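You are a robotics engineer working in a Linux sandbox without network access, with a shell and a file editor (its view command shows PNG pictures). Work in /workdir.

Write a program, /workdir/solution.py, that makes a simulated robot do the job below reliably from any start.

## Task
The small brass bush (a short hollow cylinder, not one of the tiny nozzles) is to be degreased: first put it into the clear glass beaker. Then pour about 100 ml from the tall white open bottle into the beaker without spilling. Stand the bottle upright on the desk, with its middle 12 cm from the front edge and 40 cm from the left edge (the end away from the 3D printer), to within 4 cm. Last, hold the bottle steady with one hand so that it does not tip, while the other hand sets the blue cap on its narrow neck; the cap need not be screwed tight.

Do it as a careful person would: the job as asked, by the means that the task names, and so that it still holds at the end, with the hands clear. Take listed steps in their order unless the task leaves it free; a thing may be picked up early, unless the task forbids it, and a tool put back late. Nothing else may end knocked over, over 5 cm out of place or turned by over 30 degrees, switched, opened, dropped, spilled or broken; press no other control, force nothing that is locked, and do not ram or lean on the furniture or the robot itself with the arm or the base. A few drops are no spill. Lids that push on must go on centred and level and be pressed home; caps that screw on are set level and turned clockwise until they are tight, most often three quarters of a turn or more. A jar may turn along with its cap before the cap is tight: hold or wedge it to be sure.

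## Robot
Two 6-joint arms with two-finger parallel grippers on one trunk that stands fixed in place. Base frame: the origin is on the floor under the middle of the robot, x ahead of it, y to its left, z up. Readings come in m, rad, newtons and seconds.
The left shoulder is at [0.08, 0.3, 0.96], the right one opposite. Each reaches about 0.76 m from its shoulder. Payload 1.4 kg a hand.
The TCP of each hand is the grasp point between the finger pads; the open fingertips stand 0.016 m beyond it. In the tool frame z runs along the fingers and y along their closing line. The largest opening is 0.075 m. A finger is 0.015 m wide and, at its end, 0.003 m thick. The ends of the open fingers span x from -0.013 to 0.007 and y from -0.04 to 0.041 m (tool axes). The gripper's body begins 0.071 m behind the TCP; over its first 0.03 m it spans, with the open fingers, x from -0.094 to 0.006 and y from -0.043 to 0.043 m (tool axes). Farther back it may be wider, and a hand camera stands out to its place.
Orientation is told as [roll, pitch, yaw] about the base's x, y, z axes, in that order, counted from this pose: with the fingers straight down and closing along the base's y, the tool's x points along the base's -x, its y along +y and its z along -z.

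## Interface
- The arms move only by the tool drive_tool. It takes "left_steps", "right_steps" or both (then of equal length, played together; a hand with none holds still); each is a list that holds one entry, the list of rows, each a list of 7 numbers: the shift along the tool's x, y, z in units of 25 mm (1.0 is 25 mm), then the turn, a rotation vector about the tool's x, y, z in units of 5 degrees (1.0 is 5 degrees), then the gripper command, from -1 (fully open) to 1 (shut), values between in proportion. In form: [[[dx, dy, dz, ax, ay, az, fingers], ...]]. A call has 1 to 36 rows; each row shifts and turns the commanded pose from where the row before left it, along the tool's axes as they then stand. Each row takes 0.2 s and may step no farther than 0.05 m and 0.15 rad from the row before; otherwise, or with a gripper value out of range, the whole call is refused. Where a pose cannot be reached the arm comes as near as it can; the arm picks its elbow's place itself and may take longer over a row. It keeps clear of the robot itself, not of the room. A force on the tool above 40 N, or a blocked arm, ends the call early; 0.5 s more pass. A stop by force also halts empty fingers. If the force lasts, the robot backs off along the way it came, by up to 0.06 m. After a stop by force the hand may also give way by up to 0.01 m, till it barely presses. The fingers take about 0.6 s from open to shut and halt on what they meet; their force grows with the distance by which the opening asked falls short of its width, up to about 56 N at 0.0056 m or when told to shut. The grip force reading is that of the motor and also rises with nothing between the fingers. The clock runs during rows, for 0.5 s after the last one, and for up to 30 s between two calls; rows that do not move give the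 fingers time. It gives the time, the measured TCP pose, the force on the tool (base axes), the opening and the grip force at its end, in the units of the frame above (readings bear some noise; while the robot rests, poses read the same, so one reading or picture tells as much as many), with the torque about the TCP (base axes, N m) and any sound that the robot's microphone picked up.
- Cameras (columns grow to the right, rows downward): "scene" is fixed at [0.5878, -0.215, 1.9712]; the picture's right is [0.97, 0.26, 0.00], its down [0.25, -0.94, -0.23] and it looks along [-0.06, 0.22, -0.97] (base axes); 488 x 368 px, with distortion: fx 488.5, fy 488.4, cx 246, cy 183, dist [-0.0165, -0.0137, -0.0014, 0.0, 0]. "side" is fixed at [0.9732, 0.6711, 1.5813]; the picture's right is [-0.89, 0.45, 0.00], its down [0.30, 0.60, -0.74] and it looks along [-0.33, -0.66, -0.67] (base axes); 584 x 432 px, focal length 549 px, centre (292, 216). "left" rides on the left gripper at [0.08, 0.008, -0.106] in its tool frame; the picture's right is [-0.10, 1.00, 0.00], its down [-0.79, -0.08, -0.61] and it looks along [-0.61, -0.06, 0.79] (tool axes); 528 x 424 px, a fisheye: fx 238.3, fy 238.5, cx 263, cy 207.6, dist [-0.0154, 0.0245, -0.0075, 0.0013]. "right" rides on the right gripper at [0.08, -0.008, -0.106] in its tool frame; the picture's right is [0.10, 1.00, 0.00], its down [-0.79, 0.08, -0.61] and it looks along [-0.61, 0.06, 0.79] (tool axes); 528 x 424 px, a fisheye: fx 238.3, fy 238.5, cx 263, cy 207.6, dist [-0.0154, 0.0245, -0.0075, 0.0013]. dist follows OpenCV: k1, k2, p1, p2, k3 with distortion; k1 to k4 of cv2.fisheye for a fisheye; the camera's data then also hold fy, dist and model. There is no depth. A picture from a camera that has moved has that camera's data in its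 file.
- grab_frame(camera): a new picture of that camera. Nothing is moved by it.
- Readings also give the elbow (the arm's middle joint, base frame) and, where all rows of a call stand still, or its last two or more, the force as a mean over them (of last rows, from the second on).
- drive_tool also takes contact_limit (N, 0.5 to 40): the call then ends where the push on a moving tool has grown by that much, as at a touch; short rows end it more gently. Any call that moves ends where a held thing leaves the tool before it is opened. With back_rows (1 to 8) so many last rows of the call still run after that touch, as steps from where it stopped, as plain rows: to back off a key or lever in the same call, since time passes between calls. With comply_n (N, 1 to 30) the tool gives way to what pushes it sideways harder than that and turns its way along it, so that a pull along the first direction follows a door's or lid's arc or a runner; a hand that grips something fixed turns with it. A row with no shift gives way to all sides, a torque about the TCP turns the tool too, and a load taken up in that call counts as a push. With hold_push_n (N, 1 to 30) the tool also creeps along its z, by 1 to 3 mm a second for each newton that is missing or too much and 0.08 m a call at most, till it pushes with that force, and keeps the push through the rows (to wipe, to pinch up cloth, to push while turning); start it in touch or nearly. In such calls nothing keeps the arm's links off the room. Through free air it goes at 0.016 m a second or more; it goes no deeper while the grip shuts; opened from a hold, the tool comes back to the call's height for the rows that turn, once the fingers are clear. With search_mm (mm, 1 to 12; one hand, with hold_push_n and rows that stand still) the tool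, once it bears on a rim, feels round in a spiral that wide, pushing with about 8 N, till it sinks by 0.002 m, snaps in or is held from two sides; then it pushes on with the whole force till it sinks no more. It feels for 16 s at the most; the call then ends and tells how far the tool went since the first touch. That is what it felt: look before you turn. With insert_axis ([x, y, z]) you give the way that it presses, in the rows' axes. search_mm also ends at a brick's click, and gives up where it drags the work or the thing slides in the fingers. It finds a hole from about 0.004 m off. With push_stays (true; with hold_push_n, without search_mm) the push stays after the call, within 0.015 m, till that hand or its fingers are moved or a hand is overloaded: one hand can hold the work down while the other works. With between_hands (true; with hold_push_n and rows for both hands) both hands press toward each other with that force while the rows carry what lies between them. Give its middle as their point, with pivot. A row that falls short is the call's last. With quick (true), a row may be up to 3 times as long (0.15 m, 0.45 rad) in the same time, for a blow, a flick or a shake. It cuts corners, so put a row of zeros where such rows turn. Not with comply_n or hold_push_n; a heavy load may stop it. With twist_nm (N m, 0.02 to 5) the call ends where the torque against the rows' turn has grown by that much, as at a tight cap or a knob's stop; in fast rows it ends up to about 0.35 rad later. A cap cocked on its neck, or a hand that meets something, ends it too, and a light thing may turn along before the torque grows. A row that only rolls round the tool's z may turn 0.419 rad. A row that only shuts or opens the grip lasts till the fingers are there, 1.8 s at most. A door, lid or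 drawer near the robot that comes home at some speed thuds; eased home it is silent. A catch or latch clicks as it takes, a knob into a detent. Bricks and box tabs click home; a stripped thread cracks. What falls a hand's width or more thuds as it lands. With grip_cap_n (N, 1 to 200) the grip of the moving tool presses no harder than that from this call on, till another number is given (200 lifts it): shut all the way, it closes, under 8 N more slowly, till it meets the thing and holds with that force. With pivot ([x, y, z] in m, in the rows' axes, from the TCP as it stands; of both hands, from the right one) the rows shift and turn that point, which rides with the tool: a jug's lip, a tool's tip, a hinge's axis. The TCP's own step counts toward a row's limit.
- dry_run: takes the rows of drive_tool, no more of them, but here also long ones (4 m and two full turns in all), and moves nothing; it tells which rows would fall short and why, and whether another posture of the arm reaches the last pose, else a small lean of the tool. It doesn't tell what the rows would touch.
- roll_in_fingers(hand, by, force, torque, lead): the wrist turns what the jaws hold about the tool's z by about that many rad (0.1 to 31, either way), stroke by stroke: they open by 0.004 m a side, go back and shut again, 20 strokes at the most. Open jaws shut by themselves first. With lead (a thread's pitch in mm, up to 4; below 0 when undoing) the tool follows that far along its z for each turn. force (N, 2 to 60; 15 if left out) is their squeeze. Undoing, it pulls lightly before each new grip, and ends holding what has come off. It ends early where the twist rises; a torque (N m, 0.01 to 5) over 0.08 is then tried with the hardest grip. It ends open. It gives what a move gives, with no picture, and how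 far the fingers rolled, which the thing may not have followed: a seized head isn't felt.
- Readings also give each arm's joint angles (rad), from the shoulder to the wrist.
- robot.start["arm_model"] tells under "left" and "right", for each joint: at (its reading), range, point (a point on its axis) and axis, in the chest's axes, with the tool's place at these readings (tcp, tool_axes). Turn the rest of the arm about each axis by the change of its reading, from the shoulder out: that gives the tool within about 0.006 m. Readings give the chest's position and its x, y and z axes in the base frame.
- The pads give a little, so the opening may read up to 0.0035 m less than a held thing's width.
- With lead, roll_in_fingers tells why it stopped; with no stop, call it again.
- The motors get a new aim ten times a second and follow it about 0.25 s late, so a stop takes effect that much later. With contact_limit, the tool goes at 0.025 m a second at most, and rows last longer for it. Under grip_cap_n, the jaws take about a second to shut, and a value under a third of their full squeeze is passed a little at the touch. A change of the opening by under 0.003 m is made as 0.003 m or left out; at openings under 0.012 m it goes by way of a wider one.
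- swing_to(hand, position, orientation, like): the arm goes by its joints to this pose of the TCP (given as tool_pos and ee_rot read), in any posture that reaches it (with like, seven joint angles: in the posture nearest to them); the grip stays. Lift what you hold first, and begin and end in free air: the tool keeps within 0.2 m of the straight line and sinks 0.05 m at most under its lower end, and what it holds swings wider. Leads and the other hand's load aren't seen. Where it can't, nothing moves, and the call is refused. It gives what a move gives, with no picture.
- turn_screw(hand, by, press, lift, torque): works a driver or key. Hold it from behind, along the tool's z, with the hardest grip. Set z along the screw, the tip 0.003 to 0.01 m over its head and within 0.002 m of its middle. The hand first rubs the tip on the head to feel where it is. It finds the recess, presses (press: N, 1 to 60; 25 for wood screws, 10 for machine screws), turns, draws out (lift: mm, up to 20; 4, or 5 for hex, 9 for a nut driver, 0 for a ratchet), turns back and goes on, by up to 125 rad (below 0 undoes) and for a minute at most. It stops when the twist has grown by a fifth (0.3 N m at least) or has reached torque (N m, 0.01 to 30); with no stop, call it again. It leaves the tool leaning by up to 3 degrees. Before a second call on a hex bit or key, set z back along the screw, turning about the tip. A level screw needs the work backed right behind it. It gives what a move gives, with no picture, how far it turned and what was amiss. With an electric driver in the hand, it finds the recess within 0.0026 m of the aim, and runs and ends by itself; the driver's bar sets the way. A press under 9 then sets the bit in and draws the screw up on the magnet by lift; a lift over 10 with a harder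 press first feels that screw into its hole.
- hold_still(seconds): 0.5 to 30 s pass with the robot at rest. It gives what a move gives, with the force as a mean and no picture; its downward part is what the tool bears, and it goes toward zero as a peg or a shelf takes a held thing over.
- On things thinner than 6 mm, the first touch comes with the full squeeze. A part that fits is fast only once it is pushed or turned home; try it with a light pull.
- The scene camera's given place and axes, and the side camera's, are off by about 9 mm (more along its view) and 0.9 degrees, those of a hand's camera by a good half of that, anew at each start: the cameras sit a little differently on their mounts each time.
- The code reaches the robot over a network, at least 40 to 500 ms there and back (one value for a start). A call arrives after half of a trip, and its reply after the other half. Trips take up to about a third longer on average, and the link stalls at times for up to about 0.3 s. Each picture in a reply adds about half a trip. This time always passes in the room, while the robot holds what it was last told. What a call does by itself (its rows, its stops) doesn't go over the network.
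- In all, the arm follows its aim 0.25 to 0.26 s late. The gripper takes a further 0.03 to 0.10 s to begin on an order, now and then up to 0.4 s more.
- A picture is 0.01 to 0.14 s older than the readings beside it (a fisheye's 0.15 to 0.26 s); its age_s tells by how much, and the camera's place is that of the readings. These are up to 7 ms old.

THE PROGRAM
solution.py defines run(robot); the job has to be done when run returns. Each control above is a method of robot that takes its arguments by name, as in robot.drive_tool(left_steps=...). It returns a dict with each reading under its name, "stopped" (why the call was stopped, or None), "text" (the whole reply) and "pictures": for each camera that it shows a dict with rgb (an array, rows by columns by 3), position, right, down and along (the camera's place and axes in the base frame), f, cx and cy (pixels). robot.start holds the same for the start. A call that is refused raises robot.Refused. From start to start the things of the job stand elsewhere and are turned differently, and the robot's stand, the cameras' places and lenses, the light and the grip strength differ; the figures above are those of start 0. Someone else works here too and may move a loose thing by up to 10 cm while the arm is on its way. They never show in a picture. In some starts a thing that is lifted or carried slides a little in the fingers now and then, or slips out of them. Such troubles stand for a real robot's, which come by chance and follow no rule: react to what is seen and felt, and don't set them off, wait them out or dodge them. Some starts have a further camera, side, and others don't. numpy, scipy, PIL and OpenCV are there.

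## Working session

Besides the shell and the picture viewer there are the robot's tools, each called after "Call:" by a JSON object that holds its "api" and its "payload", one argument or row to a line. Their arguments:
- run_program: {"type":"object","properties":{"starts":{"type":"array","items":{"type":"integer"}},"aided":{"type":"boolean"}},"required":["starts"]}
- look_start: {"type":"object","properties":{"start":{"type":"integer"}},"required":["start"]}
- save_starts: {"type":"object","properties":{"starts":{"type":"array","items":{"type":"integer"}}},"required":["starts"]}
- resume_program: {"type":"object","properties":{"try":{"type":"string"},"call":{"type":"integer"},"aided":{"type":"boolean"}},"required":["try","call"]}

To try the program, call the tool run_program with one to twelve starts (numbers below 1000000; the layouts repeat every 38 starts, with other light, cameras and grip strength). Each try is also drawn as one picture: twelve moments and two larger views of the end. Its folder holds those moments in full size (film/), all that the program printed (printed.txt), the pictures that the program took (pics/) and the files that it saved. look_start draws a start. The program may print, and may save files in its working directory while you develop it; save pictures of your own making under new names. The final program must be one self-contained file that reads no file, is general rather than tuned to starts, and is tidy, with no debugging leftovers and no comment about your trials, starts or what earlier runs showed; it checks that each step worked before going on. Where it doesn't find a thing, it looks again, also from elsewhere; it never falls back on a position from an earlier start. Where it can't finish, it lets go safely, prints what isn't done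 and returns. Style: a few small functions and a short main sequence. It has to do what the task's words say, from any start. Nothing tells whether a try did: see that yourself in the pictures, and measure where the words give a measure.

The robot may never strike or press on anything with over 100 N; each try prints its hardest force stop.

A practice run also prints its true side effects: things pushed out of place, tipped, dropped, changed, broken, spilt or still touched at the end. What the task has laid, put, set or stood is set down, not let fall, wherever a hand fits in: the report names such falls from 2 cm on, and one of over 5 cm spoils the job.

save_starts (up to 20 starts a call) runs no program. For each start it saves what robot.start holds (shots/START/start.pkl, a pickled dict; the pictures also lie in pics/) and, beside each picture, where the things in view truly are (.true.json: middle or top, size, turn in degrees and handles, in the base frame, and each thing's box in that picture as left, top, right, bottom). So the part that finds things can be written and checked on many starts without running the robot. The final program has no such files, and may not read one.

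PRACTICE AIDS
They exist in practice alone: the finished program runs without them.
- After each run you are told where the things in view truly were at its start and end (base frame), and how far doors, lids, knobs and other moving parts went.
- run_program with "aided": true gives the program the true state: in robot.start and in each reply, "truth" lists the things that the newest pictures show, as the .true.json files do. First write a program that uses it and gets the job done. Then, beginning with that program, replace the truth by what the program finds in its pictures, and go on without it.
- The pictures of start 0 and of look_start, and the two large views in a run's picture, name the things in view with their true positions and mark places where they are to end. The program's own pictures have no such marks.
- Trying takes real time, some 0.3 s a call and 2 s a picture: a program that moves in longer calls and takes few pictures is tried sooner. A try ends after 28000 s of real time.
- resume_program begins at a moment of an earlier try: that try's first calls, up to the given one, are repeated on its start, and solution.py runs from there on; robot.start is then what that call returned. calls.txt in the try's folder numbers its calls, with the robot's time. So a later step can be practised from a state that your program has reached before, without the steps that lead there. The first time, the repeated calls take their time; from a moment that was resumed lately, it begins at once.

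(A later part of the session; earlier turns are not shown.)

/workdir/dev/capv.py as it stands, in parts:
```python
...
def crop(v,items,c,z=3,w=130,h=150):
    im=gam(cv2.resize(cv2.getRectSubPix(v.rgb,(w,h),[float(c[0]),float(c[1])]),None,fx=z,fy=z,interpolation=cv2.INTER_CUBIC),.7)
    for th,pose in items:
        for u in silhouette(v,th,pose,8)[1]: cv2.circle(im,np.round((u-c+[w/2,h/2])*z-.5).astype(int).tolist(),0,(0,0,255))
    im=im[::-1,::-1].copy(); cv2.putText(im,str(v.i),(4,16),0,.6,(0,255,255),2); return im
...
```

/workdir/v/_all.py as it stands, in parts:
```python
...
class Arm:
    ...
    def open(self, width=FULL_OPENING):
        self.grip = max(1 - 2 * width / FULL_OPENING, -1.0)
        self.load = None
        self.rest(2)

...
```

```bash
cd /workdir; cat dev/src/20_see.py; ls runs/035_start253/pics | grep png | tr '\n' ' '
```

```text
# ---------------------------------------------------------------- shapes

@dataclass(eq=False)
class Thing:
    """A solid of revolution. Its own frame has the origin under its middle and z up its axis."""
    name: str
    profile: tuple          # (radius, height) from the foot to the top
    tint: tuple             # the mix of log red, green and blue in which it outshines the desk
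    contrast: float         # by about how much at the least
    topless: bool = False   # whether its outline leaves out the top face

    @property
    def radius(self):
        return self.profile[0][0]

    @property
    def height(self):
        return self.profile[-1][1]


GREY = (1 / 3, 1 / 3, 1 / 3)
BUSH = Thing('brass bush', ((0.008, 0), (0.008, 0.016)), (1, 0, -1), 0.6)
BEAKER = Thing('beaker', ((0.035, 0), (0.035, 0.095)), GREY, 0.15)
BOTTLE = Thing('bottle', ((0.033, 0), (0.033, 0.110), (0.0135, 0.137), (0.0135, 0.155)), GREY, 0.8)
CAP = Thing('cap', ((0.017, 0), (0.017, 0.016)), (-1, 0, 1), 0.6)
CAP_WALL = replace(CAP, topless=True)       # at a grazing view the cap's top looks grey


def outline(thing, eye, detail=6):
    """Points round a thing's silhouette as seen from eye, both in its own frame."""
    radius, height = np.array(thing.profile, float).T
    away, above = norm(eye[..., :2], axis=-1, keepdims=True), eye[..., 2:]
    flare = np.diff(radius) / np.diff(height)
    grazing = np.arccos(np.clip((radius[1:] + flare * (above - height[1:])) / away, -1, 1))
    grazing = np.concatenate([np.pi * (above < 0), grazing, np.pi * (above > height[-1]) * (not thing.topless)], -1)
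    knots = 2 * len(radius)
    blend = np.maximum(0, 1 - abs(np.arange((knots - 1) * detail + 1)[:, None] / detail - np.arange(knots)))
    blend = np.concatenate([blend, blend[-2::-1]])
    angle = np.repeat(grazing, 2, -1)[..., 1:-1] @ blend.T
    angle[..., len(blend) // 2 + 1:] *= -1
    angle += np.arctan2(eye[..., 1:2], eye[..., :1])
    radius, height = blend @ np.repeat(radius, 2), blend @ np.repeat(height, 2)
    return np.stack([radius * np.cos(angle), radius * np.sin(angle), height + 0 * angle], -1)


# Cross-sections along the tool's z: (z, least x, most x, thickness). A finger's start at its pad.
FINGER = ((0.016, -0.011, 0.006, 0.003), (0.0, -0.022, 0.006, 0.009), (-0.02, -0.04, 0.006, 0.019),
          (-0.03, -0.06, 0.006, 0.025), (-0.042, -0.097, 0.006, 0.031), (-0.06, -0.097, 0.006, 0.031))
PALM = ((-0.06, -0.097, 0.008, 0.045), (-0.085, -0.097, 0.008, 0.045))
MOTOR = ((-0.085, -0.074, -0.014, 0.03), (-0.17, -0.074, -0.014, 0.03))
FINGERTIP = np.array([0.006, 0.0015, 0.016])
CAMERA_RADIUS = 0.016


def hand_parts(opening):
    """The corners of each cross-section of the two fingers, the palm and the motor."""
    fingers = [(z, back, front, opening / 2, opening / 2 + thick) for z, back, front, thick in FINGER]
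    body = [[(z, back, front, -half, half) for z, back, front, half in rows] for rows in (PALM, MOTOR)]
    finger, palm, motor = (np.array([[(back, low, z), (front, low, z), (front, high, z), (back, high, z)]
                                     for z, back, front, low, high in rows]) for rows in (fingers, *body))
    return [finger, finger * [1, -1, 1], palm, motor]


# ---------------------------------------------------------------- pictures

class View:
    """A picture from a hand's camera, with the joint readings that go with it."""

    def __init__(self, arm, picture, opening):
        self.arm, self.opening = arm, opening
        self.joints = solve_joints(arm.base, camera_pose(picture) @ inv(arm.mount))
        self.focal = np.array([picture['f'], picture['fy']])
        self.centre = np.array([picture['cx'], picture['cy']])
        angle = np.linspace(0, 1.3, 300)
        self.lens = angle, angle * np.polyval([*picture['dist'][::-1], 1], angle ** 2)
        self.rgb = cv2.GaussianBlur(picture['rgb'].astype(np.float32), (0, 0), 0.6)
        self.logs = np.log(self.rgb + 6)
        self.free = self.unhidden()
        self.lines = self.straight_edges()

    @property
    def camera(self):
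        return arm_model(self.arm.base, self.joints, self.arm.errors)[1] @ mount_model(self.arm.mount, self.arm.errors)

    def pixels(self, points):
        """Where points of the camera's frame show."""
        off_axis = np.hypot(points[..., 0], points[..., 1]) + 1e-9
        bent = np.interp(np.arctan2(off_axis, points[..., 2]), *self.lens)
        return points[..., :2] * (bent / off_axis)[..., None] * self.focal + self.centre

    def rays(self, pixels):
        flat = (pixels - self.centre) / self.focal
        angle = np.interp(norm(flat, axis=-1, keepdims=True), *self.lens[::-1])
        return np.concatenate([unit(flat) * np.sin(angle), np.cos(angle)], -1)

    def project(self, points):
        return self.pixels(carry(inv(self.camera), points))

    def unhidden(self):
        """1 where the picture shows the room, 0 on the own hand and outside the lens."""
        free = np.zeros(self.rgb.shape[:2], np.float32)
        cv2.circle(free, self.centre.astype(int).tolist(), int(1.08 * self.focal[0]), 1, -1)
        to_camera = inv(mount_model(self.arm.mount, self.arm.errors))
        for part in hand_parts(self.opening):
            for pair in zip(part, part[1:]):
                corners = np.concatenate(pair)
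                points = (corners[:, None] + corners).reshape(-1, 3) / 2
                cv2.fillConvexPoly(free, cv2.convexHull(self.pixels(carry(to_camera, points)).astype(np.int32)), 0)
        return cv2.erode(free, np.ones((9, 9)), borderValue=0)

    def whole(self):
        """This view with nothing left out, for an outline that runs along the fingers."""
        view = copy(self)
        view.free = np.ones_like(self.free)
        return view

    def without(self, points, margin=3):
        """This view with what covers these points left out."""
        view, cover = copy(self), np.zeros_like(self.free)
        cv2.fillConvexPoly(cover, cv2.convexHull(self.project(points).round().astype(np.int32)), 1)
        view.free = self.free * (1 - cv2.dilate(cover, np.ones((2 * margin + 1, 2 * margin + 1))))
        return view

    def straight_edges(self):
        """For each straight edge: the normal of its plane, the ray to its middle, its angular error."""
        grey = (16 * np.sqrt(self.rgb.mean(-1))).clip(0, 255).astype(np.uint8)
        ends = cv2.createLineSegmentDetector(cv2.LSD_REFINE_STD, 1.0, 0.6, 1.0).detect(grey)[0]
        ends = np.zeros((0, 2, 2)) if ends is None else ends.reshape(-1, 2, 2)
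        length = norm(ends[:, 0] - ends[:, 1], axis=-1)
        keep = (length > 14) & (sample(self.free, ends).min(-1) > 0.5)
        rays = self.rays(ends[keep])
        return unit(np.cross(rays[:, 0], rays[:, 1])), unit(rays.sum(1)), 0.005 + 0.35 / length[keep]


def camera_pose(picture):
    axes = np.array([picture['right'], picture['down'], picture['along']]).T
    return shift(picture['position']) @ turn(Rotation.from_matrix(axes).as_rotvec())


def sample(image, pixels):
    flat = np.float32(pixels).reshape(-1, 2)
    sheet = np.resize(flat, (len(flat) // 1024 + 1, 1024, 2))
    values = cv2.remap(image, sheet, None, cv2.INTER_LINEAR).reshape(-1, *image.shape[2:])
    return values[:len(flat)].reshape(pixels.shape[:-1] + image.shape[2:])


def pieces(pixels):
    """Middles, outward normals and lengths of the pieces of an outline in the picture."""
    step = np.diff(pixels, axis=-2)
    return pixels[..., 1:, :] - step / 2, unit(step[..., ::-1] * [-1, 1]), norm(step, axis=-1)


def silhouette(view, thing, pose, detail):
    to_camera = inv(view.camera) @ pose
    points = outline(thing, place(inv(to_camera)), detail)
    return points, *pieces(view.pixels(carry(to_camera, points)))


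def match(views, thing, poses, width):
    """How well the thing stands out at each pose, from -1 to 1; hidden outline counts for nothing."""
    total, seen = 0, 0
    for view in views:
        _, middle, normal, length = silhouette(view, thing, poses, 4)
        weight = sample(view.free, middle) * length / length.sum(-1, keepdims=True)
        shade = cv2.GaussianBlur(view.logs @ np.float32(thing.tint), (0, 0), width / 3)
        step = sample(shade, middle - width * normal) - sample(shade, middle + width * normal)
        score = np.interp(step / thing.contrast, (-1, 1, 4, 8), (-1, 1, 1, 0))
        if thing is BOTTLE:         # before the light wall, a faint edge of either sign has to do
            along = width * normal[..., ::-1] * [-1, 1]
            askew = sample(shade, middle - along) - sample(shade, middle + along)
            score = np.where(abs(step) < 0.5, 0.8 * (step ** 2 - askew ** 2) / (step ** 2 + askew ** 2 + 0.01), score)
        total = total + (weight * score).sum(-1)
        seen = seen + weight.sum(-1)
    return total / np.maximum(seen, 0.7 * np.sqrt(len(views)))


def search(views, thing, low, high, width=2.0, taken=()):
    """The best place on the desk between two corners and off the taken (spot, radius) pairs, and its match."""
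    for step in (0.005, 0.0015):
        x, y = grid(*[np.arange(a, b + step, step) for a, b in zip(low, high)])
        feet = np.stack([x, y, np.full_like(x, DESK_HEIGHT)], -1)
        scores = np.concatenate([match(views, thing, shift(part), width)
                                 for part in np.array_split(feet, len(feet) // 4000 + 1)])
        for spot, radius in taken:
            scores[norm(feet - spot, axis=-1) < radius + thing.radius - 0.005] = -1
        best = feet[scores.argmax()]
        low, high = best[:2] - 0.006, best[:2] + 0.006
    return best, scores.max()


def trace(view, thing, pose, span):
    """Looks across the expected outline for the real one.

    Gives outline points in the thing's frame, the planes through the lens that they
    are seen in, and the share of the outline that each stands for.
    """
    points, middle, normal, length = silhouette(view, thing, pose, 10)
    across = np.arange(-span - 1, span + 1.01, 0.25)
    comb = middle[:, None] + across[:, None] * normal[:, None]
    colour, shade = sample(view.rgb, comb), sample(view.logs, comb) @ thing.tint
    jump = norm(colour[:, :-8] - colour[:, 8:], axis=-1)
    rise = jump / 30 if thing is BOTTLE else (shade[:, :-8] - shade[:, 8:]) / thing.contrast
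    strength = jump * np.clip(rise, 0, 1)
    peak = (strength * np.exp(-0.5 * (across[4:-4] / span) ** 2)).argmax(1)
    rows = np.arange(len(peak))
    near = np.maximum(strength - 0.7 * strength[rows, peak, None], 0)
    near *= abs(np.arange(strength.shape[1]) - peak[:, None]) < 6
    edge = middle + (near @ across[4:-4] / (near.sum(1) + 1e-9))[:, None] * normal
    along = normal[:, ::-1] * [-1, 1]
    askew = norm(sample(view.rgb, edge + 2 * along) - sample(view.rgb, edge - 2 * along), axis=-1)
    good = (rise[rows, peak] > 0.3) & (askew < 0.7 * jump[rows, peak])
    good &= (sample(view.free, edge) > 0.5) & (length > 0.05)
    planes = unit(np.cross(view.rays(edge), view.rays(edge + along)))
    return ((points[1:] + points[:-1]) / 2)[good], planes[good], (length / length.sum())[good]


def soften(errors, scale=1.0):
    """Residuals whose squares grow only slowly for outliers."""
    return np.sign(errors) * scale * np.sqrt(np.log1p((errors / scale) ** 2))


def off_plane(points, planes):
    """How far points of the camera's frame lie from their planes, in about pixels."""
    return 240 * (unit(points) * planes).sum(-1)


def measure(views, thing, pose, slack, lean=1e-4, spans=(5, 3, 2)):
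    """Fits a thing's pose to its outlines. Gives the pose, the traces and the share of outline that fits."""
    middle = shift(Z * thing.height / 2)
    lenses = [inv(view.camera) for view in views]
    prior = np.r_[np.broadcast_to(slack, 3), lean, lean, 0.25]       # the last is the swelling by blur, in pixels

    def moved(change):
        return shift(change[:3]) @ pose @ middle @ turn([*change[3:5], 0]) @ inv(middle)

    def misses(change):
        return np.concatenate([off_plane(carry(lens @ moved(change), points), planes)
                               for lens, (points, planes, _) in zip(lenses, traces)]) + change[5]

    change = np.zeros(6)
    for span in spans:
        traces = [trace(view, thing, moved(change), span) for view in views]
        shares = np.concatenate([share for _, _, share in traces])
        change = least_squares(lambda c: np.r_[soften(misses(c), span / 4) * 10 * np.sqrt(shares), c / prior],
                               change, x_scale=prior, method='lm').x
    return moved(change), traces, shares[abs(misses(change)) < 1].sum() / len(views)


def fingertips(view):
    """The fingertips that stand out against a light wall, as (point of the tool, ray) pairs."""
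    found = []
    to_camera = inv(mount_model(view.arm.mount, view.arm.errors))
    for sign in (1, -1) if view.opening > 0.03 else (0,):
        tip = (FINGERTIP + Y * view.opening / 2) * [1, sign, 1]
        pixel, root = view.pixels(carry(to_camera, np.array([tip, tip + [0, sign * 0.004, -0.02]])))
        outward = unit(pixel - root)
        along, across = np.mgrid[-30:22:0.25, -24:24:0.25]
        window = pixel + along[..., None] * outward + across[..., None] * outward[::-1] * [-1, 1]
        grey = sample(view.rgb.mean(-1), window)
        dark, light = np.percentile(grey[:40], 5), np.median(grey[-60:])
        _, labels, stats, _ = cv2.connectedComponentsWithStats(np.uint8(grey < (dark + light) / 2))
        if light < 1.6 * dark or len(stats) < 2:
            continue
        finger = labels == 1 + stats[1:, cv2.CC_STAT_AREA].argmax()
        end = finger & (along > along[finger].max() - 3)
        if along[end].max() < 20 and np.ptp(across[end]) < 10:
            found.append((tip, view.rays(window[end].mean(0) + outward)))
    return found


# ---------------------------------------------------------------- calibration

# An arm's errors: six joint offsets, the sag of three joints, the camera's turn and shift
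# on its mount, the shoulder's shift. Together they leave the TCP about where it reads at the home pose.
USUAL_ERRORS = np.r_[radians([0.8, 1.6, 1.8, 4, 2, 4]), radians([0.6, 0.9, 0.7]),
                     radians([0.5, 0.5, 0.5]), [0.004, 0.004, 0.006], [0.04, 0.03, 0.02]]
LEVERS = np.array([[1, 0, 0], [0.7, 1, 0], [0.3, 0.4, 1]])


def joint_errors(joints, errors):
    sag = np.sin(np.cumsum(joints[..., 1:4], -1) - [0, ELBOW_KINK, 0]) @ LEVERS * errors[..., 6:9]
    return errors[..., :6] + sag @ np.eye(6)[1:4]


def mount_model(mount, errors):
    return mount @ shift(errors[..., 12:15]) @ turn(errors[..., 9:12])


def arm_model(base, joints, errors):
    return skeleton(base + errors[..., None, 15:], joints + joint_errors(joints, errors))


def stack(groups, widths):
    """Joins the groups' arrays column by column, with a first column that tells each row's group."""
    columns = [np.concatenate([np.zeros((0, w)), *[np.reshape(g[i], (-1, w)) for g in groups]])
               for i, w in enumerate(widths)]
    return np.repeat(np.arange(len(groups)), [len(g[0]) for g in groups]).astype(int), *columns


def line_misfit(views):
    """A function of the cameras' poses: by how much the straight edges miss the room's axes."""
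    view, normals, middles, spread = stack([view.lines for view in views], (3, 3, 1))

    def misfit(cameras, scale):
        normal, middle = (np.einsum('nij,nj->ni', cameras[view, :3, :3], v) for v in (normals, middles))
        askew = normal / np.sqrt(1.05 - middle ** 2)
        askew = np.take_along_axis(askew, abs(askew).argmin(1)[:, None], 1) / spread
        return 0.5 * scale * np.tanh(askew[:, 0] / scale)
    return misfit


def outline_misfit(views, sightings, spots):
    """A function of the cameras' poses and the spots in plan: by how much the things miss their outlines."""
    which, points, planes, shares = stack([seen for _, _, seen in sightings], (3, 3, 1))
    view = np.array([views.index(view) for view, _, _ in sightings], int)[which]
    spot = np.array([[id(s) for s in spots].index(id(spot)) for _, spot, _ in sightings], int)[which]

    def misfit(cameras, feet, scale):
        in_room = points + np.c_[feet, np.full(len(feet), DESK_HEIGHT)][spot]
        missed = off_plane(carry(inv(cameras)[view], in_room[:, None])[:, 0], planes)
        return soften(missed, scale ** 2) * 5 * np.sqrt(shares[:, 0])
    return misfit


def arm_misfit(arms):
    """A function of the arms' errors: how they disagree with the fingertips, the home pose and what is usual."""
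    arm, tips, rays = stack([([t for t, _ in arm.tips], [r for _, r in arm.tips]) for arm in arms], (3, 3))
    bases, homes, mounts = (np.array(rows) for rows in zip(*[([arm.base], arm.home, arm.mount) for arm in arms]))

    def misfit(errors, scale):
        seen = unit(carry(inv(mount_model(mounts, errors))[arm], tips[:, None])[:, 0])
        drift = place(arm_model(bases, homes, errors)[1] - skeleton(bases, homes)[1])
        return np.concatenate([soften(800 * (seen - rays), 3 * scale), drift / 0.002, errors / USUAL_ERRORS], axis=None)
    return misfit


def calibrate(arms, views, sightings, scales=(1,)):
    """Fits the arms' errors and the things' places to all that was seen.

    A sighting is (view, spot, trace); a spot is the foot of a thing, which is updated in place.
    """
    spots = list({id(spot): spot for _, spot, _ in sightings}.values())
    lines, outlines, own = line_misfit(views), outline_misfit(views, sightings, spots), arm_misfit(arms)
    arm_of = [arms.index(view.arm) for view in views]
    bases, joints, mounts = (np.array(rows) for rows in zip(*[([v.arm.base], v.joints, v.arm.mount) for v in views]))
    start = np.concatenate([arm.errors for arm in arms] + [spot[:2] for spot in spots])
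    count = len(arms) * len(USUAL_ERRORS)

    def residuals(values, scale):
        errors, feet = values[:count].reshape(len(arms), -1), values[count:].reshape(-1, 2)
        cameras = arm_model(bases, joints, errors[arm_of])[1] @ mount_model(mounts, errors[arm_of])
        return np.r_[lines(cameras, scale), outlines(cameras, feet, scale), own(errors, scale),
                     (values - start)[count:] / 0.1]

    values = start
    for scale in scales:
        values = least_squares(residuals, values, args=(1.5 * scale,), x_scale=0.01, method='lm', ftol=1e-4).x
    for arm, errors in zip(arms, values[:count].reshape(len(arms), -1)):
        arm.errors = errors
    for spot, foot in zip(spots, values[count:].reshape(-1, 2)):
        spot[:2] = foot
000_left.png 000_right.png 000_scene.png 000_side.png 006_left.png 010_left.png 014_left.png 019_left.png 022_left.png 027_right.png 031_right.png 035_right.png 040_right.png 043_right.png 052_left.png 061_left.png 069_left.png 115_left.png 122_left.png 124_left.png 158_left.png 166_left.png 169_left.png 176_left.png 193_left.png 196_left.png 210_left.png 217_left.png 221_left.png 258_left.png 266_left.png 270_left.png 276_left.png 292_left.png 296_right.png 302_left.png 306_right.png 308_right.png 310_right.png 312_right.png 314_right.png 317_right.png 319_right.png 321_right.png 323_right.png 325_right.png 327_right.png 329_right.png 331_right.png 333_right.png 335_right.png 337_right.png 339_right.png 341_right.png 343_right.png 347_right.png 360_right.png 363_right.png 369_right.png 382_left.png 398_left.png 407_left.png 412_left.png 418_left.png 431_right.png 433_right.png 438_right.png 442_right.png 445_right.png 448_right.png 451_right.png 454_right.png 457_right.png 460_right.png 463_right.png 466_right.png 469_right.png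 471_right.png 475_right.png 477_right.png 482_right.png 485_right.png 488_right.png 491_right.png 494_right.png 497_right.png 500_right.png 503_right.png 506_right.png 509_right.png 512_right.png 514_right.png 518_right.png 520_right.png 526_right.png 529_right.png 532_right.png 535_right.png 538_right.png 541_right.png 544_right.png 547_right.png 550_right.png 553_right.png 556_right.png 558_right.png 570_left.png 576_left.png 582_left.png 599_right.png 
```

```bash
cd /workdir; python3 -c "
from PIL import Image
ims=[Image.open(f'runs/035_start253/pics/{n}_right.png') for n in ('369','431','442','477')]
W=Image.new('RGB',(1600,1200))
for i,im in enumerate(ims):
    W.paste(im.crop((160,100,400,280)).resize((800,600),Image.LANCZOS),((i%2)*800,(i//2)*600))
W.save('v/a.png')"; cat dev/capv.py | head -60; cat dev/rec.py
```

```text
from lg import *
def crop(v,items,c,z=3,w=130,h=150):
    im=gam(cv2.resize(cv2.getRectSubPix(v.rgb,(w,h),[float(c[0]),float(c[1])]),None,fx=z,fy=z,interpolation=cv2.INTER_CUBIC),.7)
    for th,pose in items:
        for u in silhouette(v,th,pose,8)[1]: cv2.circle(im,np.round((u-c+[w/2,h/2])*z-.5).astype(int).tolist(),0,(0,0,255))
    im=im[::-1,::-1].copy(); cv2.putText(im,str(v.i),(4,16),0,.6,(0,255,255),2); return im
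if __name__=='__main__':
  ims=[]
  for a in sys.argv[1:]:
    run,idx=a.split(':')
    for v in views(run,[int(x) for x in idx.split(',')]):
        hold=v.state['hold'][v.arm.name=='right']; it=[(CAP,v.arm.pose@hold)] if hold is not None else []
        if 'bottle' in v.state['spots']: it.append((BOTTLE,shift(v.state['spots']['bottle'])))
        ims.append(crop(v,it,v.project(carry(v.arm.pose,np.array([[.015,0,.015]])))[0],z=2,w=160,h=170))
  ims+=[0*ims[0]]*(-len(ims)%5)
  cv2.imwrite('v/a.png',np.vstack([np.hstack(ims[i:i+5]) for i in range(0,len(ims),5)]))


# ======== DEV recorder
import pickle as _pk, traceback as _tb
np.set_printoptions(formatter={'float':lambda x:'%.4g'%x}, linewidth=200)
_dbg=open('dbg.txt','w')
def DBG(*a,**k): print(*a,**k,file=_dbg,flush=True)
class _Rec:
    def __init__(s, robot):
        s._r = robot; s.seen = {}; s.start = robot.start; s.Refused = robot.Refused; s.log = [('start', {}, robot.start)]
    def truth(s,r,cam):
        T={t['name']:t for t in r['truth']}; N={BUSH:'brass bush',BEAKER:'lab beaker',BOTTLE:'alcohol bottle',CAP:'alcohol bottle cap'}
        for th,n in N.items():
            if n not in T: continue
            c=np.array(T[n]['centre']); held=[a for a in SCENE.arms if a.load is th]
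            if not held and th in s.seen and norm(c-s.seen[th])>.008: DBG('  TRUE MOVE',th.name,(1e3*(c-s.seen[th])).round(),c,T[n].get('tilt'))
            s.seen[th]=c
            if held: s.seen.pop(th)
            if held and held[0].name==cam and th is not BUSH: DBG('    true',th.name,'est-true',(1e3*(place(held[0].pose@held[0].hold@shift(Z*th.height/2))-c)).round(1),'tilt',T[n].get('tilt'),*(['cap-neck',(1e3*(c-T[N[BOTTLE]]['centre'])-[0,0,85.5]).round(1),T[N[BOTTLE]].get('tilt')] if th is CAP and N[BOTTLE] in T and c[2]>.89 else []))
    def __getattr__(s, n):
        def call(**kw):
            r = getattr(s._r, n)(**kw); s.log.append((n, kw, r))
            if n=='grab_frame' and 'SCENE' in globals():
                r['state']=dict(errors=[a.errors.copy() for a in SCENE.arms],spots={t.name:p.copy() for t,p in SCENE.spots.items()},hold=[a.hold for a in SCENE.arms])
                if 'truth' in r: s.truth(r,kw['camera'])
                DBG('  pic %d (call %d) %s'%(sum(l[0]==n for l in s.log)-1,len(s.log)-1,kw['camera']))
            if r.get('stopped'): print('  [call %d %s stopped: %s]' % (len(s.log) - 1, n, r['stopped'])); DBG('  [call %d stopped: %s]' % (len(s.log) - 1, r['stopped']))
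            return r
        return call
_init=Scene.__init__
def _i(s,arms):
    global SCENE; SCENE=s; _init(s,arms)
Scene.__init__=_i
_run = run
def run(robot):
    global REC
    REC = _Rec(robot)
    try: _run(REC)
    finally: _pk.dump(REC.log, open('log.pkl', 'wb'))
```

View /workdir/v/a.png

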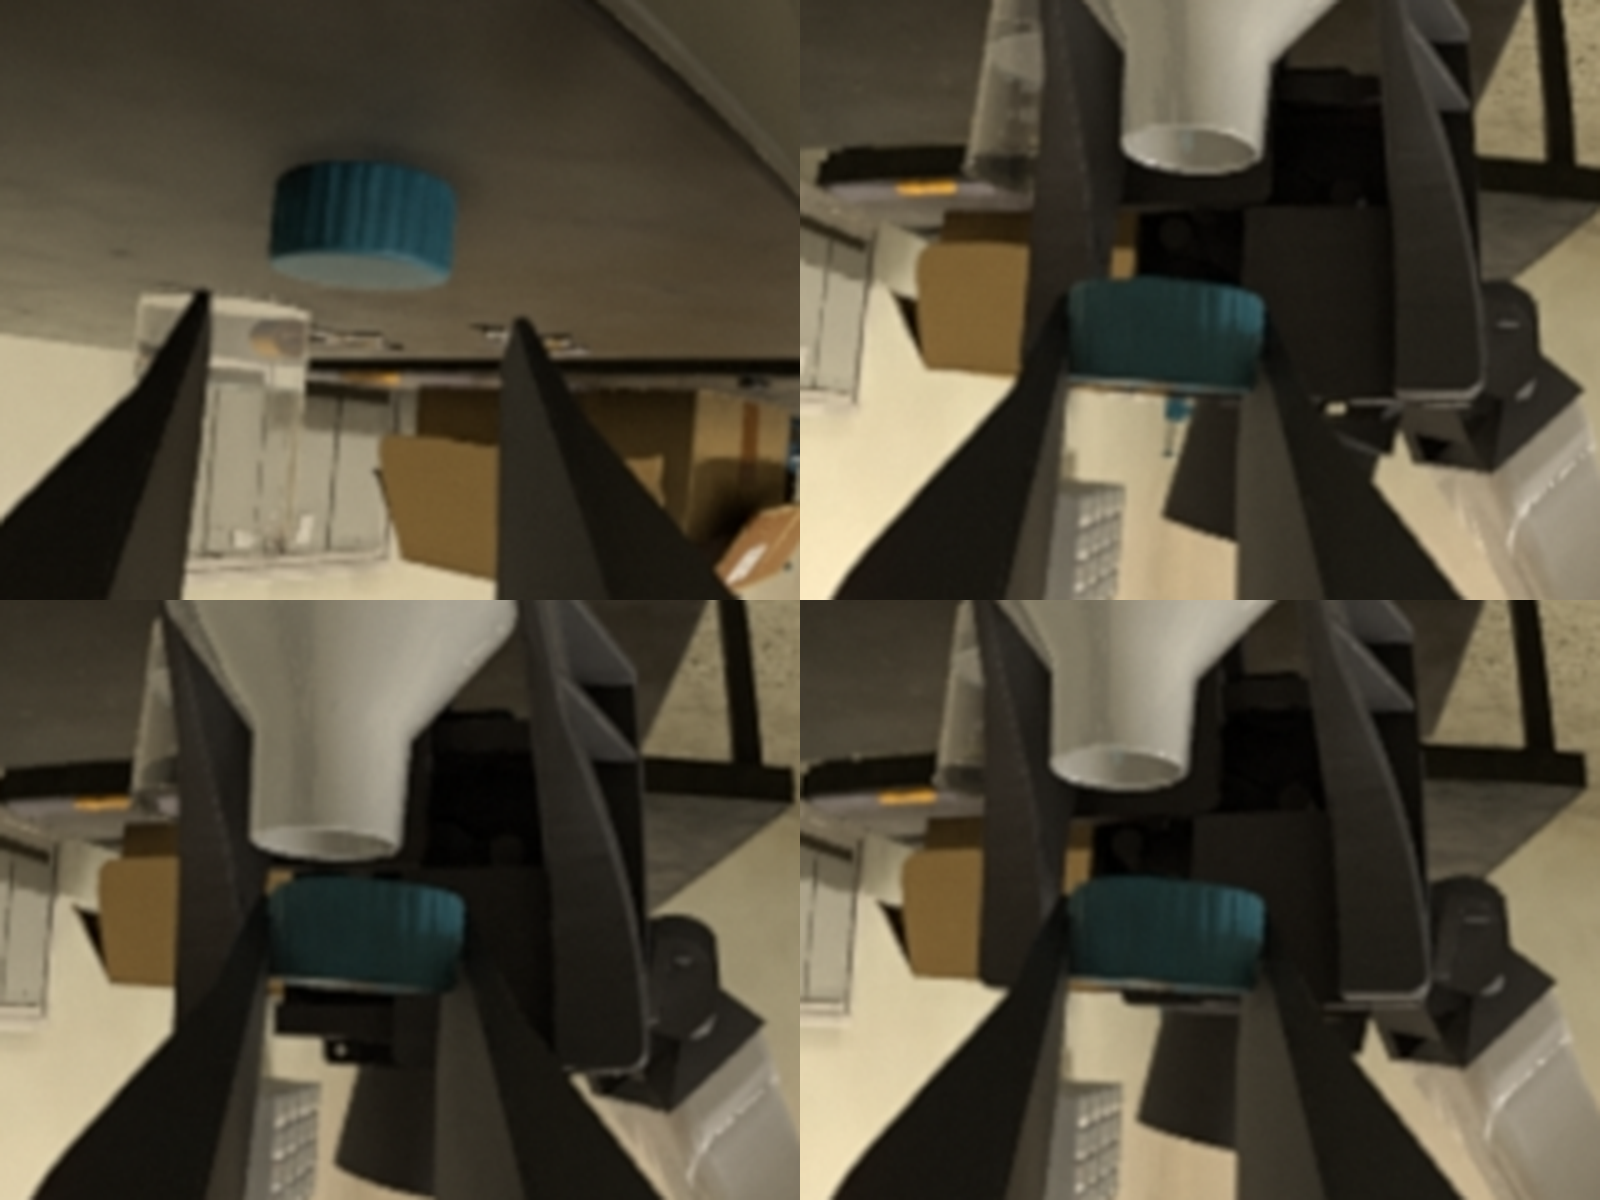

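```bash
cd /workdir; cat dev/lg.py; cat dev/src/40_steps.py; ls runs | grep -v mock | sed 's/_start.*//' | uniq -c | tail -14
```

```text
# python3 dev/lg.py RUN calls a b  |  pics i,j,k [zoom]
from off import *
def load(run):
    log=pickle.load(open(f'runs/{run}/log.pkl','rb')); R=type('R',(),{'start':log[0][2]}); arms={h:Arm(R,h) for h in('left','right')}
    return log,arms
def views(run,idx=None):
    log,arms=load(run); out=[]; last=log[0][2]; i=0
    for n,k,r in log:
        if n=='grab_frame':
            h=k['camera']
            if h in arms and (idx is None or i in idx):
                import copy; a=copy.copy(arms[h]); st=r['state']; a.errors=st['errors'][h=='right']; a.note(last)
                v=View(a,r['pictures'][h],last[h+'_grip_width']); v.state=st; v.i=i; v.last=last
                o=copy.copy(arms['left' if h=='right' else 'right']); o.errors=st['errors'][h!='right']; o.note(last); v.other=o; out.append(v)
            i+=1
        elif 'left_tool_pos' in r: last=r
    return out
if __name__=='__main__':
    run=sys.argv[1]
    if sys.argv[2]=='calls':
        log,arms=load(run); E=None
        for i,(n,k,r) in enumerate(log):
            if 'state' in r: E=r['state']['errors']
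            if int(sys.argv[3])<=i<=int(sys.argv[4]) and n=='drive_tool':
                h='left' if 'left_steps' in k else 'right'; a=arms[h]; a.note(r); a.errors=E[h=='right']; rows=np.array(k[h+'_steps'][0])
                print(i,h[0],'t%.1f'%r['time'],'n%d'%len(rows),'d',rows[:,:3].sum(0)*25,'p',place(a.pose)*1e3,'q',np.degrees(a.joints).round().astype(int),'f',np.array(r[h+'_ft_force']).round().astype(int),'w%.1f'%(a.opening*1e3),'STOP' if r['stopped'] else '')
    else:
        idx=[int(x) for x in sys.argv[3].split(',')]; z=float(sys.argv[4]) if len(sys.argv)>4 else 1; ims=[]
        for v in views(run,idx):
            by={t.name:t for t in NAMES}; it=[(by[n],shift(p)) for n,p in v.state['spots'].items()]
            im=cv2.resize(draw(v,it,mask=False),None,fx=z/2,fy=z/2,interpolation=cv2.INTER_AREA); cv2.putText(im,str(v.i),(4,16),0,.6,(0,255,255),2); ims.append(im)
        c=min(len(ims),int(1600//ims[0].shape[1])); ims+=[0*ims[0]]*(-len(ims)%c)
        cv2.imwrite('v/a.png',np.vstack([np.hstack(ims[i:i+c]) for i in range(0,len(ims),c)]))


# ---------------------------------------------------------------- picking up

PAD = np.array([-0.003, 0.0, 0.009])       # where the fingertips bear on a small thing


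def pinches(arm, thing, spot, opening, tilts, rolls):
    """What speaks against each way to just above a fingertip grasp of a small thing; and the ways, from its foot."""
    yaw, tilt, roll, back, short = grid(radians(np.arange(-80, 81, 10)), radians(tilts), radians(rolls),
                                        (0, 0.03, 0.055), (0, 0.003, 0.005))
    beyond = 0.005 * (roll != 0) + 0.003 * (arm.misses % 3) - short     # rolled fingers have to reach farther round
    edge = shift(FINGERTIP[0] * X)
    grasps = (turn(Z, yaw + arm.azimuth(spot)) @ shift(np.outer(beyond, X)) @ pointing(0, tilt) @ shift(-PAD)
              @ edge @ turn(Z, roll) @ inv(edge))
    shut, wide = (carry(grasps, FINGERTIP + np.outer([half, -half - 0.003], Y))[..., 2].min(-1)
                  for half in (thing.radius - 0.0015, opening / 2 + 0.0015))
    camera = place(grasps @ arm.mount)[:, 2] - CAMERA_RADIUS
    slant = 2 * thing.radius * np.tan(np.arcsin(abs(grasps[:, 2, 1])))
    overlap = thing.height - slant - np.maximum(0.3 * (shut - wide), shut - camera)
    away, lift = 0.055 * Z + back[:, None] * unit(arm.base - spot), np.outer(0.003 - np.minimum(wide, camera), Z)
    ways = shift(away[:, None] * [[1], [0.35], [0]] + lift[:, None]) @ grasps[:, None]
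    faults = (np.exp(1 - overlap / 0.003) + 2.5 * roll ** 4 + 25000 * short ** 2 + 0.01 * (abs(yaw) + abs(tilt - 0.5))
              + 0.2 * back + 0.5 * risk(arm.room(shift(spot) @ ways[:, 1])))
    keep = faults < 2
    return faults[keep], ways[keep]


def side_grasps(scene, arm, thing, tilt, height, depth):
    """What speaks against each way to a grasp round a tall thing's body; and the ways, from its foot."""
    spot, yaw = scene.spots[thing], radians(np.arange(-90, 91, 10))
    stops = shift([(-0.09, 0, 0.025), (-0.055, 0, 0.003), (depth, 0, 0)]) @ pointing(0, radians(tilt))
    if thing is BEAKER:             # from low down it would be seen before the light wall
        stops[0] = shift((-0.08, 0, 0.08)) @ pointing(0, radians(40))
    ways = shift(height * Z) @ turn(Z, yaw + arm.azimuth(spot))[:, None] @ stops
    space = scene.space(arm, [thing], [post(*spot[:2], 0.0085, thing.height, DESK_HEIGHT)])
    return risk(space.margins(shift(spot) @ ways, Hand())) + 0.01 * abs(yaw), ways


def close_in(scene, arm, thing, way):
    """Takes the hand along a way that is given from the thing's foot, by sight. Gives that foot."""
    scene.travel(arm, shift(scene.spots[thing]) @ way[0])
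    scene.watch(arm, thing)
    foot = scene.spots[thing]
    arm.settle(shift(foot) @ way[0])
    for pose in way[1:]:
        foot = scene.glance(arm, thing, foot)
        if foot is None or not arm.glide(shift(foot) @ pose, 0.015):
            arm.glide(shift(scene.spots[thing]) @ way[0])
            raise Setback(f'the {thing.name} is not reached')
        arm.settle(shift(foot) @ pose, 0.0015, 4)
        DBG('  at', (1e3 * (place(arm.pose) - place(shift(foot) @ pose))).round(1))
    return foot


def pick_up(scene, thing, plan, force):
    """Grasps and lifts the thing as plan(scene) says, unless it is held already. Gives the arm that holds it."""
    if scene.holder(thing):
        return scene.holder(thing)
    arm, opening, way = plan(scene)
    arm.open(opening)
    foot = close_in(scene, arm, thing, way)
    if thing is not BOTTLE:
        arm.land(shift(foot) @ way[-1])
    DBG('  landed', (1e3 * (place(arm.pose) - place(shift(foot) @ way[-1]))).round(1))
    arm.squeeze(force)
    arm.load, arm.hold = thing, inv(arm.pose) @ shift(foot)
    DBG('  grasped', arm.opening)
    with suppress(Slip):
        if arm.holds:
            arm.glide(shift(0.04 * Z) @ arm.pose if thing is BOTTLE else shift(foot) @ way[0])
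            del scene.spots[thing]
            arm.misses = 0
            return arm
    scene.spots[thing], arm.misses = on_desk(foot), arm.misses + 1
    arm.open(opening)
    arm.glide(shift(foot) @ way[0])
    raise Setback(f'the {thing.name} does not stay in the fingers')


# ---------------------------------------------------------------- sliding the beaker

def plan_slide(scene, offsets, faults):
    """The arm, the way to its grasp of the beaker, and the one of these offsets against which least speaks."""
    spot, options = scene.spots[BEAKER], []
    for arm in scene.free_arms():
        space, track = scene.space(arm, [BEAKER]), spot + np.linspace(0.4 * offsets, offsets, 4)
        gaps = np.min([block_distance(track, block) for block in space.blocks], (0, 1)) - BEAKER.radius
        for tilt, height in ((55, 0.055), (65, 0.06), (75, 0.07)):
            for fault, way in zip(*side_grasps(scene, arm, BEAKER, tilt, height, 0)):
                if fault < 1:
                    later = risk(gaps) + risk(space.margins(shift(spot + offsets)[:, None] @ way, Hand()))
                    fault, offset = best_of(fault + faults + later, offsets)
                    options.append((fault, arm, way, offset))
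    return choose(options, 'the beaker cannot be moved')[1:]


def slide_beaker(scene, offsets, faults):
    """Slides the beaker over the desk by the best of these offsets, without turning it."""
    arm, way, offset = plan_slide(scene, offsets, faults)
    DBG('  slide', arm.name, offset.round(3), 'yaw,tilt', np.degrees([np.arctan2(way[-1][1, 2], way[-1][0, 2]), np.arccos(-way[-1][2, 2])]).round())
    arm.open()
    foot = close_in(scene, arm, BEAKER, way[:2])
    arm.glide(shift(foot) @ way[-1], 0.015, 0.3)
    arm.squeeze(15)
    DBG('  beaker grip', arm.opening)
    arm.glide(shift(foot + offset + 0.002 * Z) @ way[-1], 0.02, 0.3)
    foot = scene.spots[BEAKER] = on_desk(place(arm.pose @ inv(way[-1])))
    arm.settle(shift(foot) @ way[-1])
    arm.open()
    for pose in way[1::-1]:
        arm.glide(shift(foot) @ pose, 0.015)
    scene.watch(arm, BEAKER)
    withdraw(scene)


def make_room(scene, arm, balls):
    """Slides the beaker, no farther than need be, out of the room that these balls of the arm take up."""
    heading, length = grid(radians(np.arange(0, 360, 30)), (0.03, 0.05, 0.07, 0.09, 0.11))
    offsets = place(turn(Z, heading) @ shift(np.outer(length, X)))
    aims, (middles, radii, _) = scene.spots[BEAKER] + offsets, balls
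    gaps = np.array([(block_distance(middles, post(x, y, BEAKER.radius, BEAKER.height, z)) - radii).min()
                     for x, y, z in aims])
    far = np.exp((norm((aims - arm.base)[:, :2], axis=-1) - 0.73) / 0.02)
    if scene.beaker_home is None:
        scene.beaker_home = scene.spots[BEAKER].copy()
    slide_beaker(scene, offsets, risk(gaps - 0.008) + risk(scene.corner[1] - 0.05 - aims[:, 1]) + far + 5 * length)


def slide_back(scene):
    """Returns the beaker to where it stood, if it has been slid aside."""
    if scene.beaker_home is not None and norm(scene.beaker_home - scene.spots[BEAKER]) > 0.035:
        x, y = grid(*[np.linspace(-0.014, 0.014, 5)] * 2)
        slide_beaker(scene, scene.beaker_home - scene.spots[BEAKER] + np.c_[x, y, 0 * x], 20 * np.hypot(x, y))
    scene.beaker_home = None


# ---------------------------------------------------------------- the bush

def bush_grasps(scene, skip):
    """Good grasps of the bush, each as its fault, arm, opening and way. A rolled hand reaches farther."""
    spot, options = scene.spots[BUSH], []
    for arm in scene.free_arms():
        later = min(plan_drop(scene, arm)[0], 3)
        for opening, tilts, rolls in ((0.04, (0, 15, 30, 40, 45, 48, 50, 52, 54, 56, 58), (0,)),
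                                      (0.03, np.arange(52, 63), (-30, -20, 20, 30, 35 * arm.side))):
            faults, ways = pinches(arm, BUSH, spot, opening, tilts, rolls)
            faults += risk(scene.space(arm, skip).margins(shift(spot) @ ways, Hand(opening)))
            fault, way = best_of(faults + later, ways)
            options.append((fault, arm, opening, way))
            if (faults < 0.2).any():
                break
    return options


def plan_bush(scene):
    """The arm, the opening and the way to grasp the bush. A beaker that bars the way is slid aside first."""
    options = bush_grasps(scene, [BUSH])
    hindered = min(option[0] for option in options)
    if hindered > 1:
        fault, arm, opening, way = choose(bush_grasps(scene, [BUSH, BEAKER]), 'the bush is out of reach')
        DBG('  hindered', round(hindered, 2), 'free', round(fault, 2))
        if fault + 0.8 < hindered:
            make_room(scene, arm, arm_balls(arm, arm.joints_for(shift(scene.spots[BUSH]) @ way), Hand(opening)))
            options = bush_grasps(scene, [BUSH])
    _, arm, opening, way = choose(options, 'the bush is out of reach')
    DBG('  plan_bush', round(_, 2), arm.name, opening, 'yaw,tilt,roll', np.degrees(Rotation.from_matrix(way[-1][:3, :3]).as_euler('ZYZ') * [1, -1, 1] + [0, np.pi, 0]).round(), 'z', place(way[-1])[2].round(4), 'elbow', np.degrees(arm.joints_for(shift(scene.spots[BUSH]) @ way)[:, 2]).round())
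    return arm, opening, way


def plan_drop(scene, arm):
    """What speaks against the way that takes the bush deepest into the beaker; and that way, from the beaker's foot."""
    spot = scene.spots[BEAKER]
    held = PAD if arm.load is None else place(arm.hold @ shift(Z * BUSH.height / 2))
    yaw, tilt, ahead = grid(radians(np.arange(-60, 61, 15)), radians(np.arange(0, 95, 5)), 0.004 * np.arange(-4, 5))
    steep = np.minimum(tilt, radians(40))           # from a flat hand the beaker would be seen before the light wall
    poses, lookouts = (turn(Z, yaw + arm.azimuth(spot)) @ shift(np.outer(ahead - 0.36 * (np.sin(tilt) - np.sin(t)), X))
                       @ pointing(0, t) @ shift(-held) for t in (tilt, steep))
    fingers = hand_points(0.026, 0.005)
    points = carry(poses, fingers[fingers[:, 2] > -0.035])
    depth = np.where(norm(points[..., :2], axis=-1) > BEAKER.radius - 0.006, points[..., 2], 1).min(-1) - 0.003
    ways = shift(BEAKER.height * Z) @ np.stack([shift(0.04 * Z) @ lookouts, shift(0.03 * Z) @ poses,
                                                shift(np.outer(-depth, Z)) @ poses], 1)
    faults = (risk(scene.space(arm, [BEAKER]).margins(shift(spot) @ ways, Hand(0.026))) + risk(0.02 - abs(ahead)) / 2
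              - 20 * depth + 0.01 * abs(yaw))
    i = faults.argmin(); DBG('  plan_drop', faults[i].round(2), np.degrees([yaw[i], tilt[i]]), ahead[i].round(3), 'depth', depth[i].round(3))
    return best_of(faults, ways)


def bush_inside(view, foot):
    """Whether a patch of brass shows on the floor of the beaker."""
    x, y = grid(*[np.linspace(-1, 1, 60) * BEAKER.radius] * 2)
    pixels = view.project(foot + np.c_[x, y, np.full(len(x), 0.012)][np.hypot(x, y) < BEAKER.radius - 0.004])
    shade = sample(view.logs, pixels) @ BUSH.tint
    brass = (shade > np.median(shade) + BUSH.contrast / 2) * sample(view.free, pixels)
    DBG('  bush_inside', brass.mean().round(3))
    return brass.mean() > 0.02


def drop_bush(scene):
    if BUSH in scene.spots and norm(scene.spots[BUSH] - scene.spots[BEAKER]) < BEAKER.radius:
        del scene.spots[BUSH]
    else:
        arm = pick_up(scene, BUSH, plan_bush, 20)
        fault, way = plan_drop(scene, arm)
        if fault == np.inf:
            set_down(scene, arm, scene.corner + DESK_MIDDLE, 0.12)
            raise Setback('the beaker is out of reach of the hand that holds the bush')
        foot = close_in(scene, arm, BEAKER, way[:2])
        lookout, above, inside = shift(foot) @ way
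        arm.glide(inside, 0.015)
        DBG('  inside', (1e3 * place(arm.pose - inside)).round(1))
        arm.open(0.026)
        arm.glide(above, 0.015)
        arm.glide(lookout)
        if not bush_inside(arm.look(), foot):
            raise Setback('the bush is not seen in the beaker')
    scene.loose.remove(BUSH)
     12 022
     12 023
      6 024
      4 025
      4 026
      2 027
      6 028
     12 029
      1 030
      1 031
     12 032
      4 033
      6 034
      6 035
```

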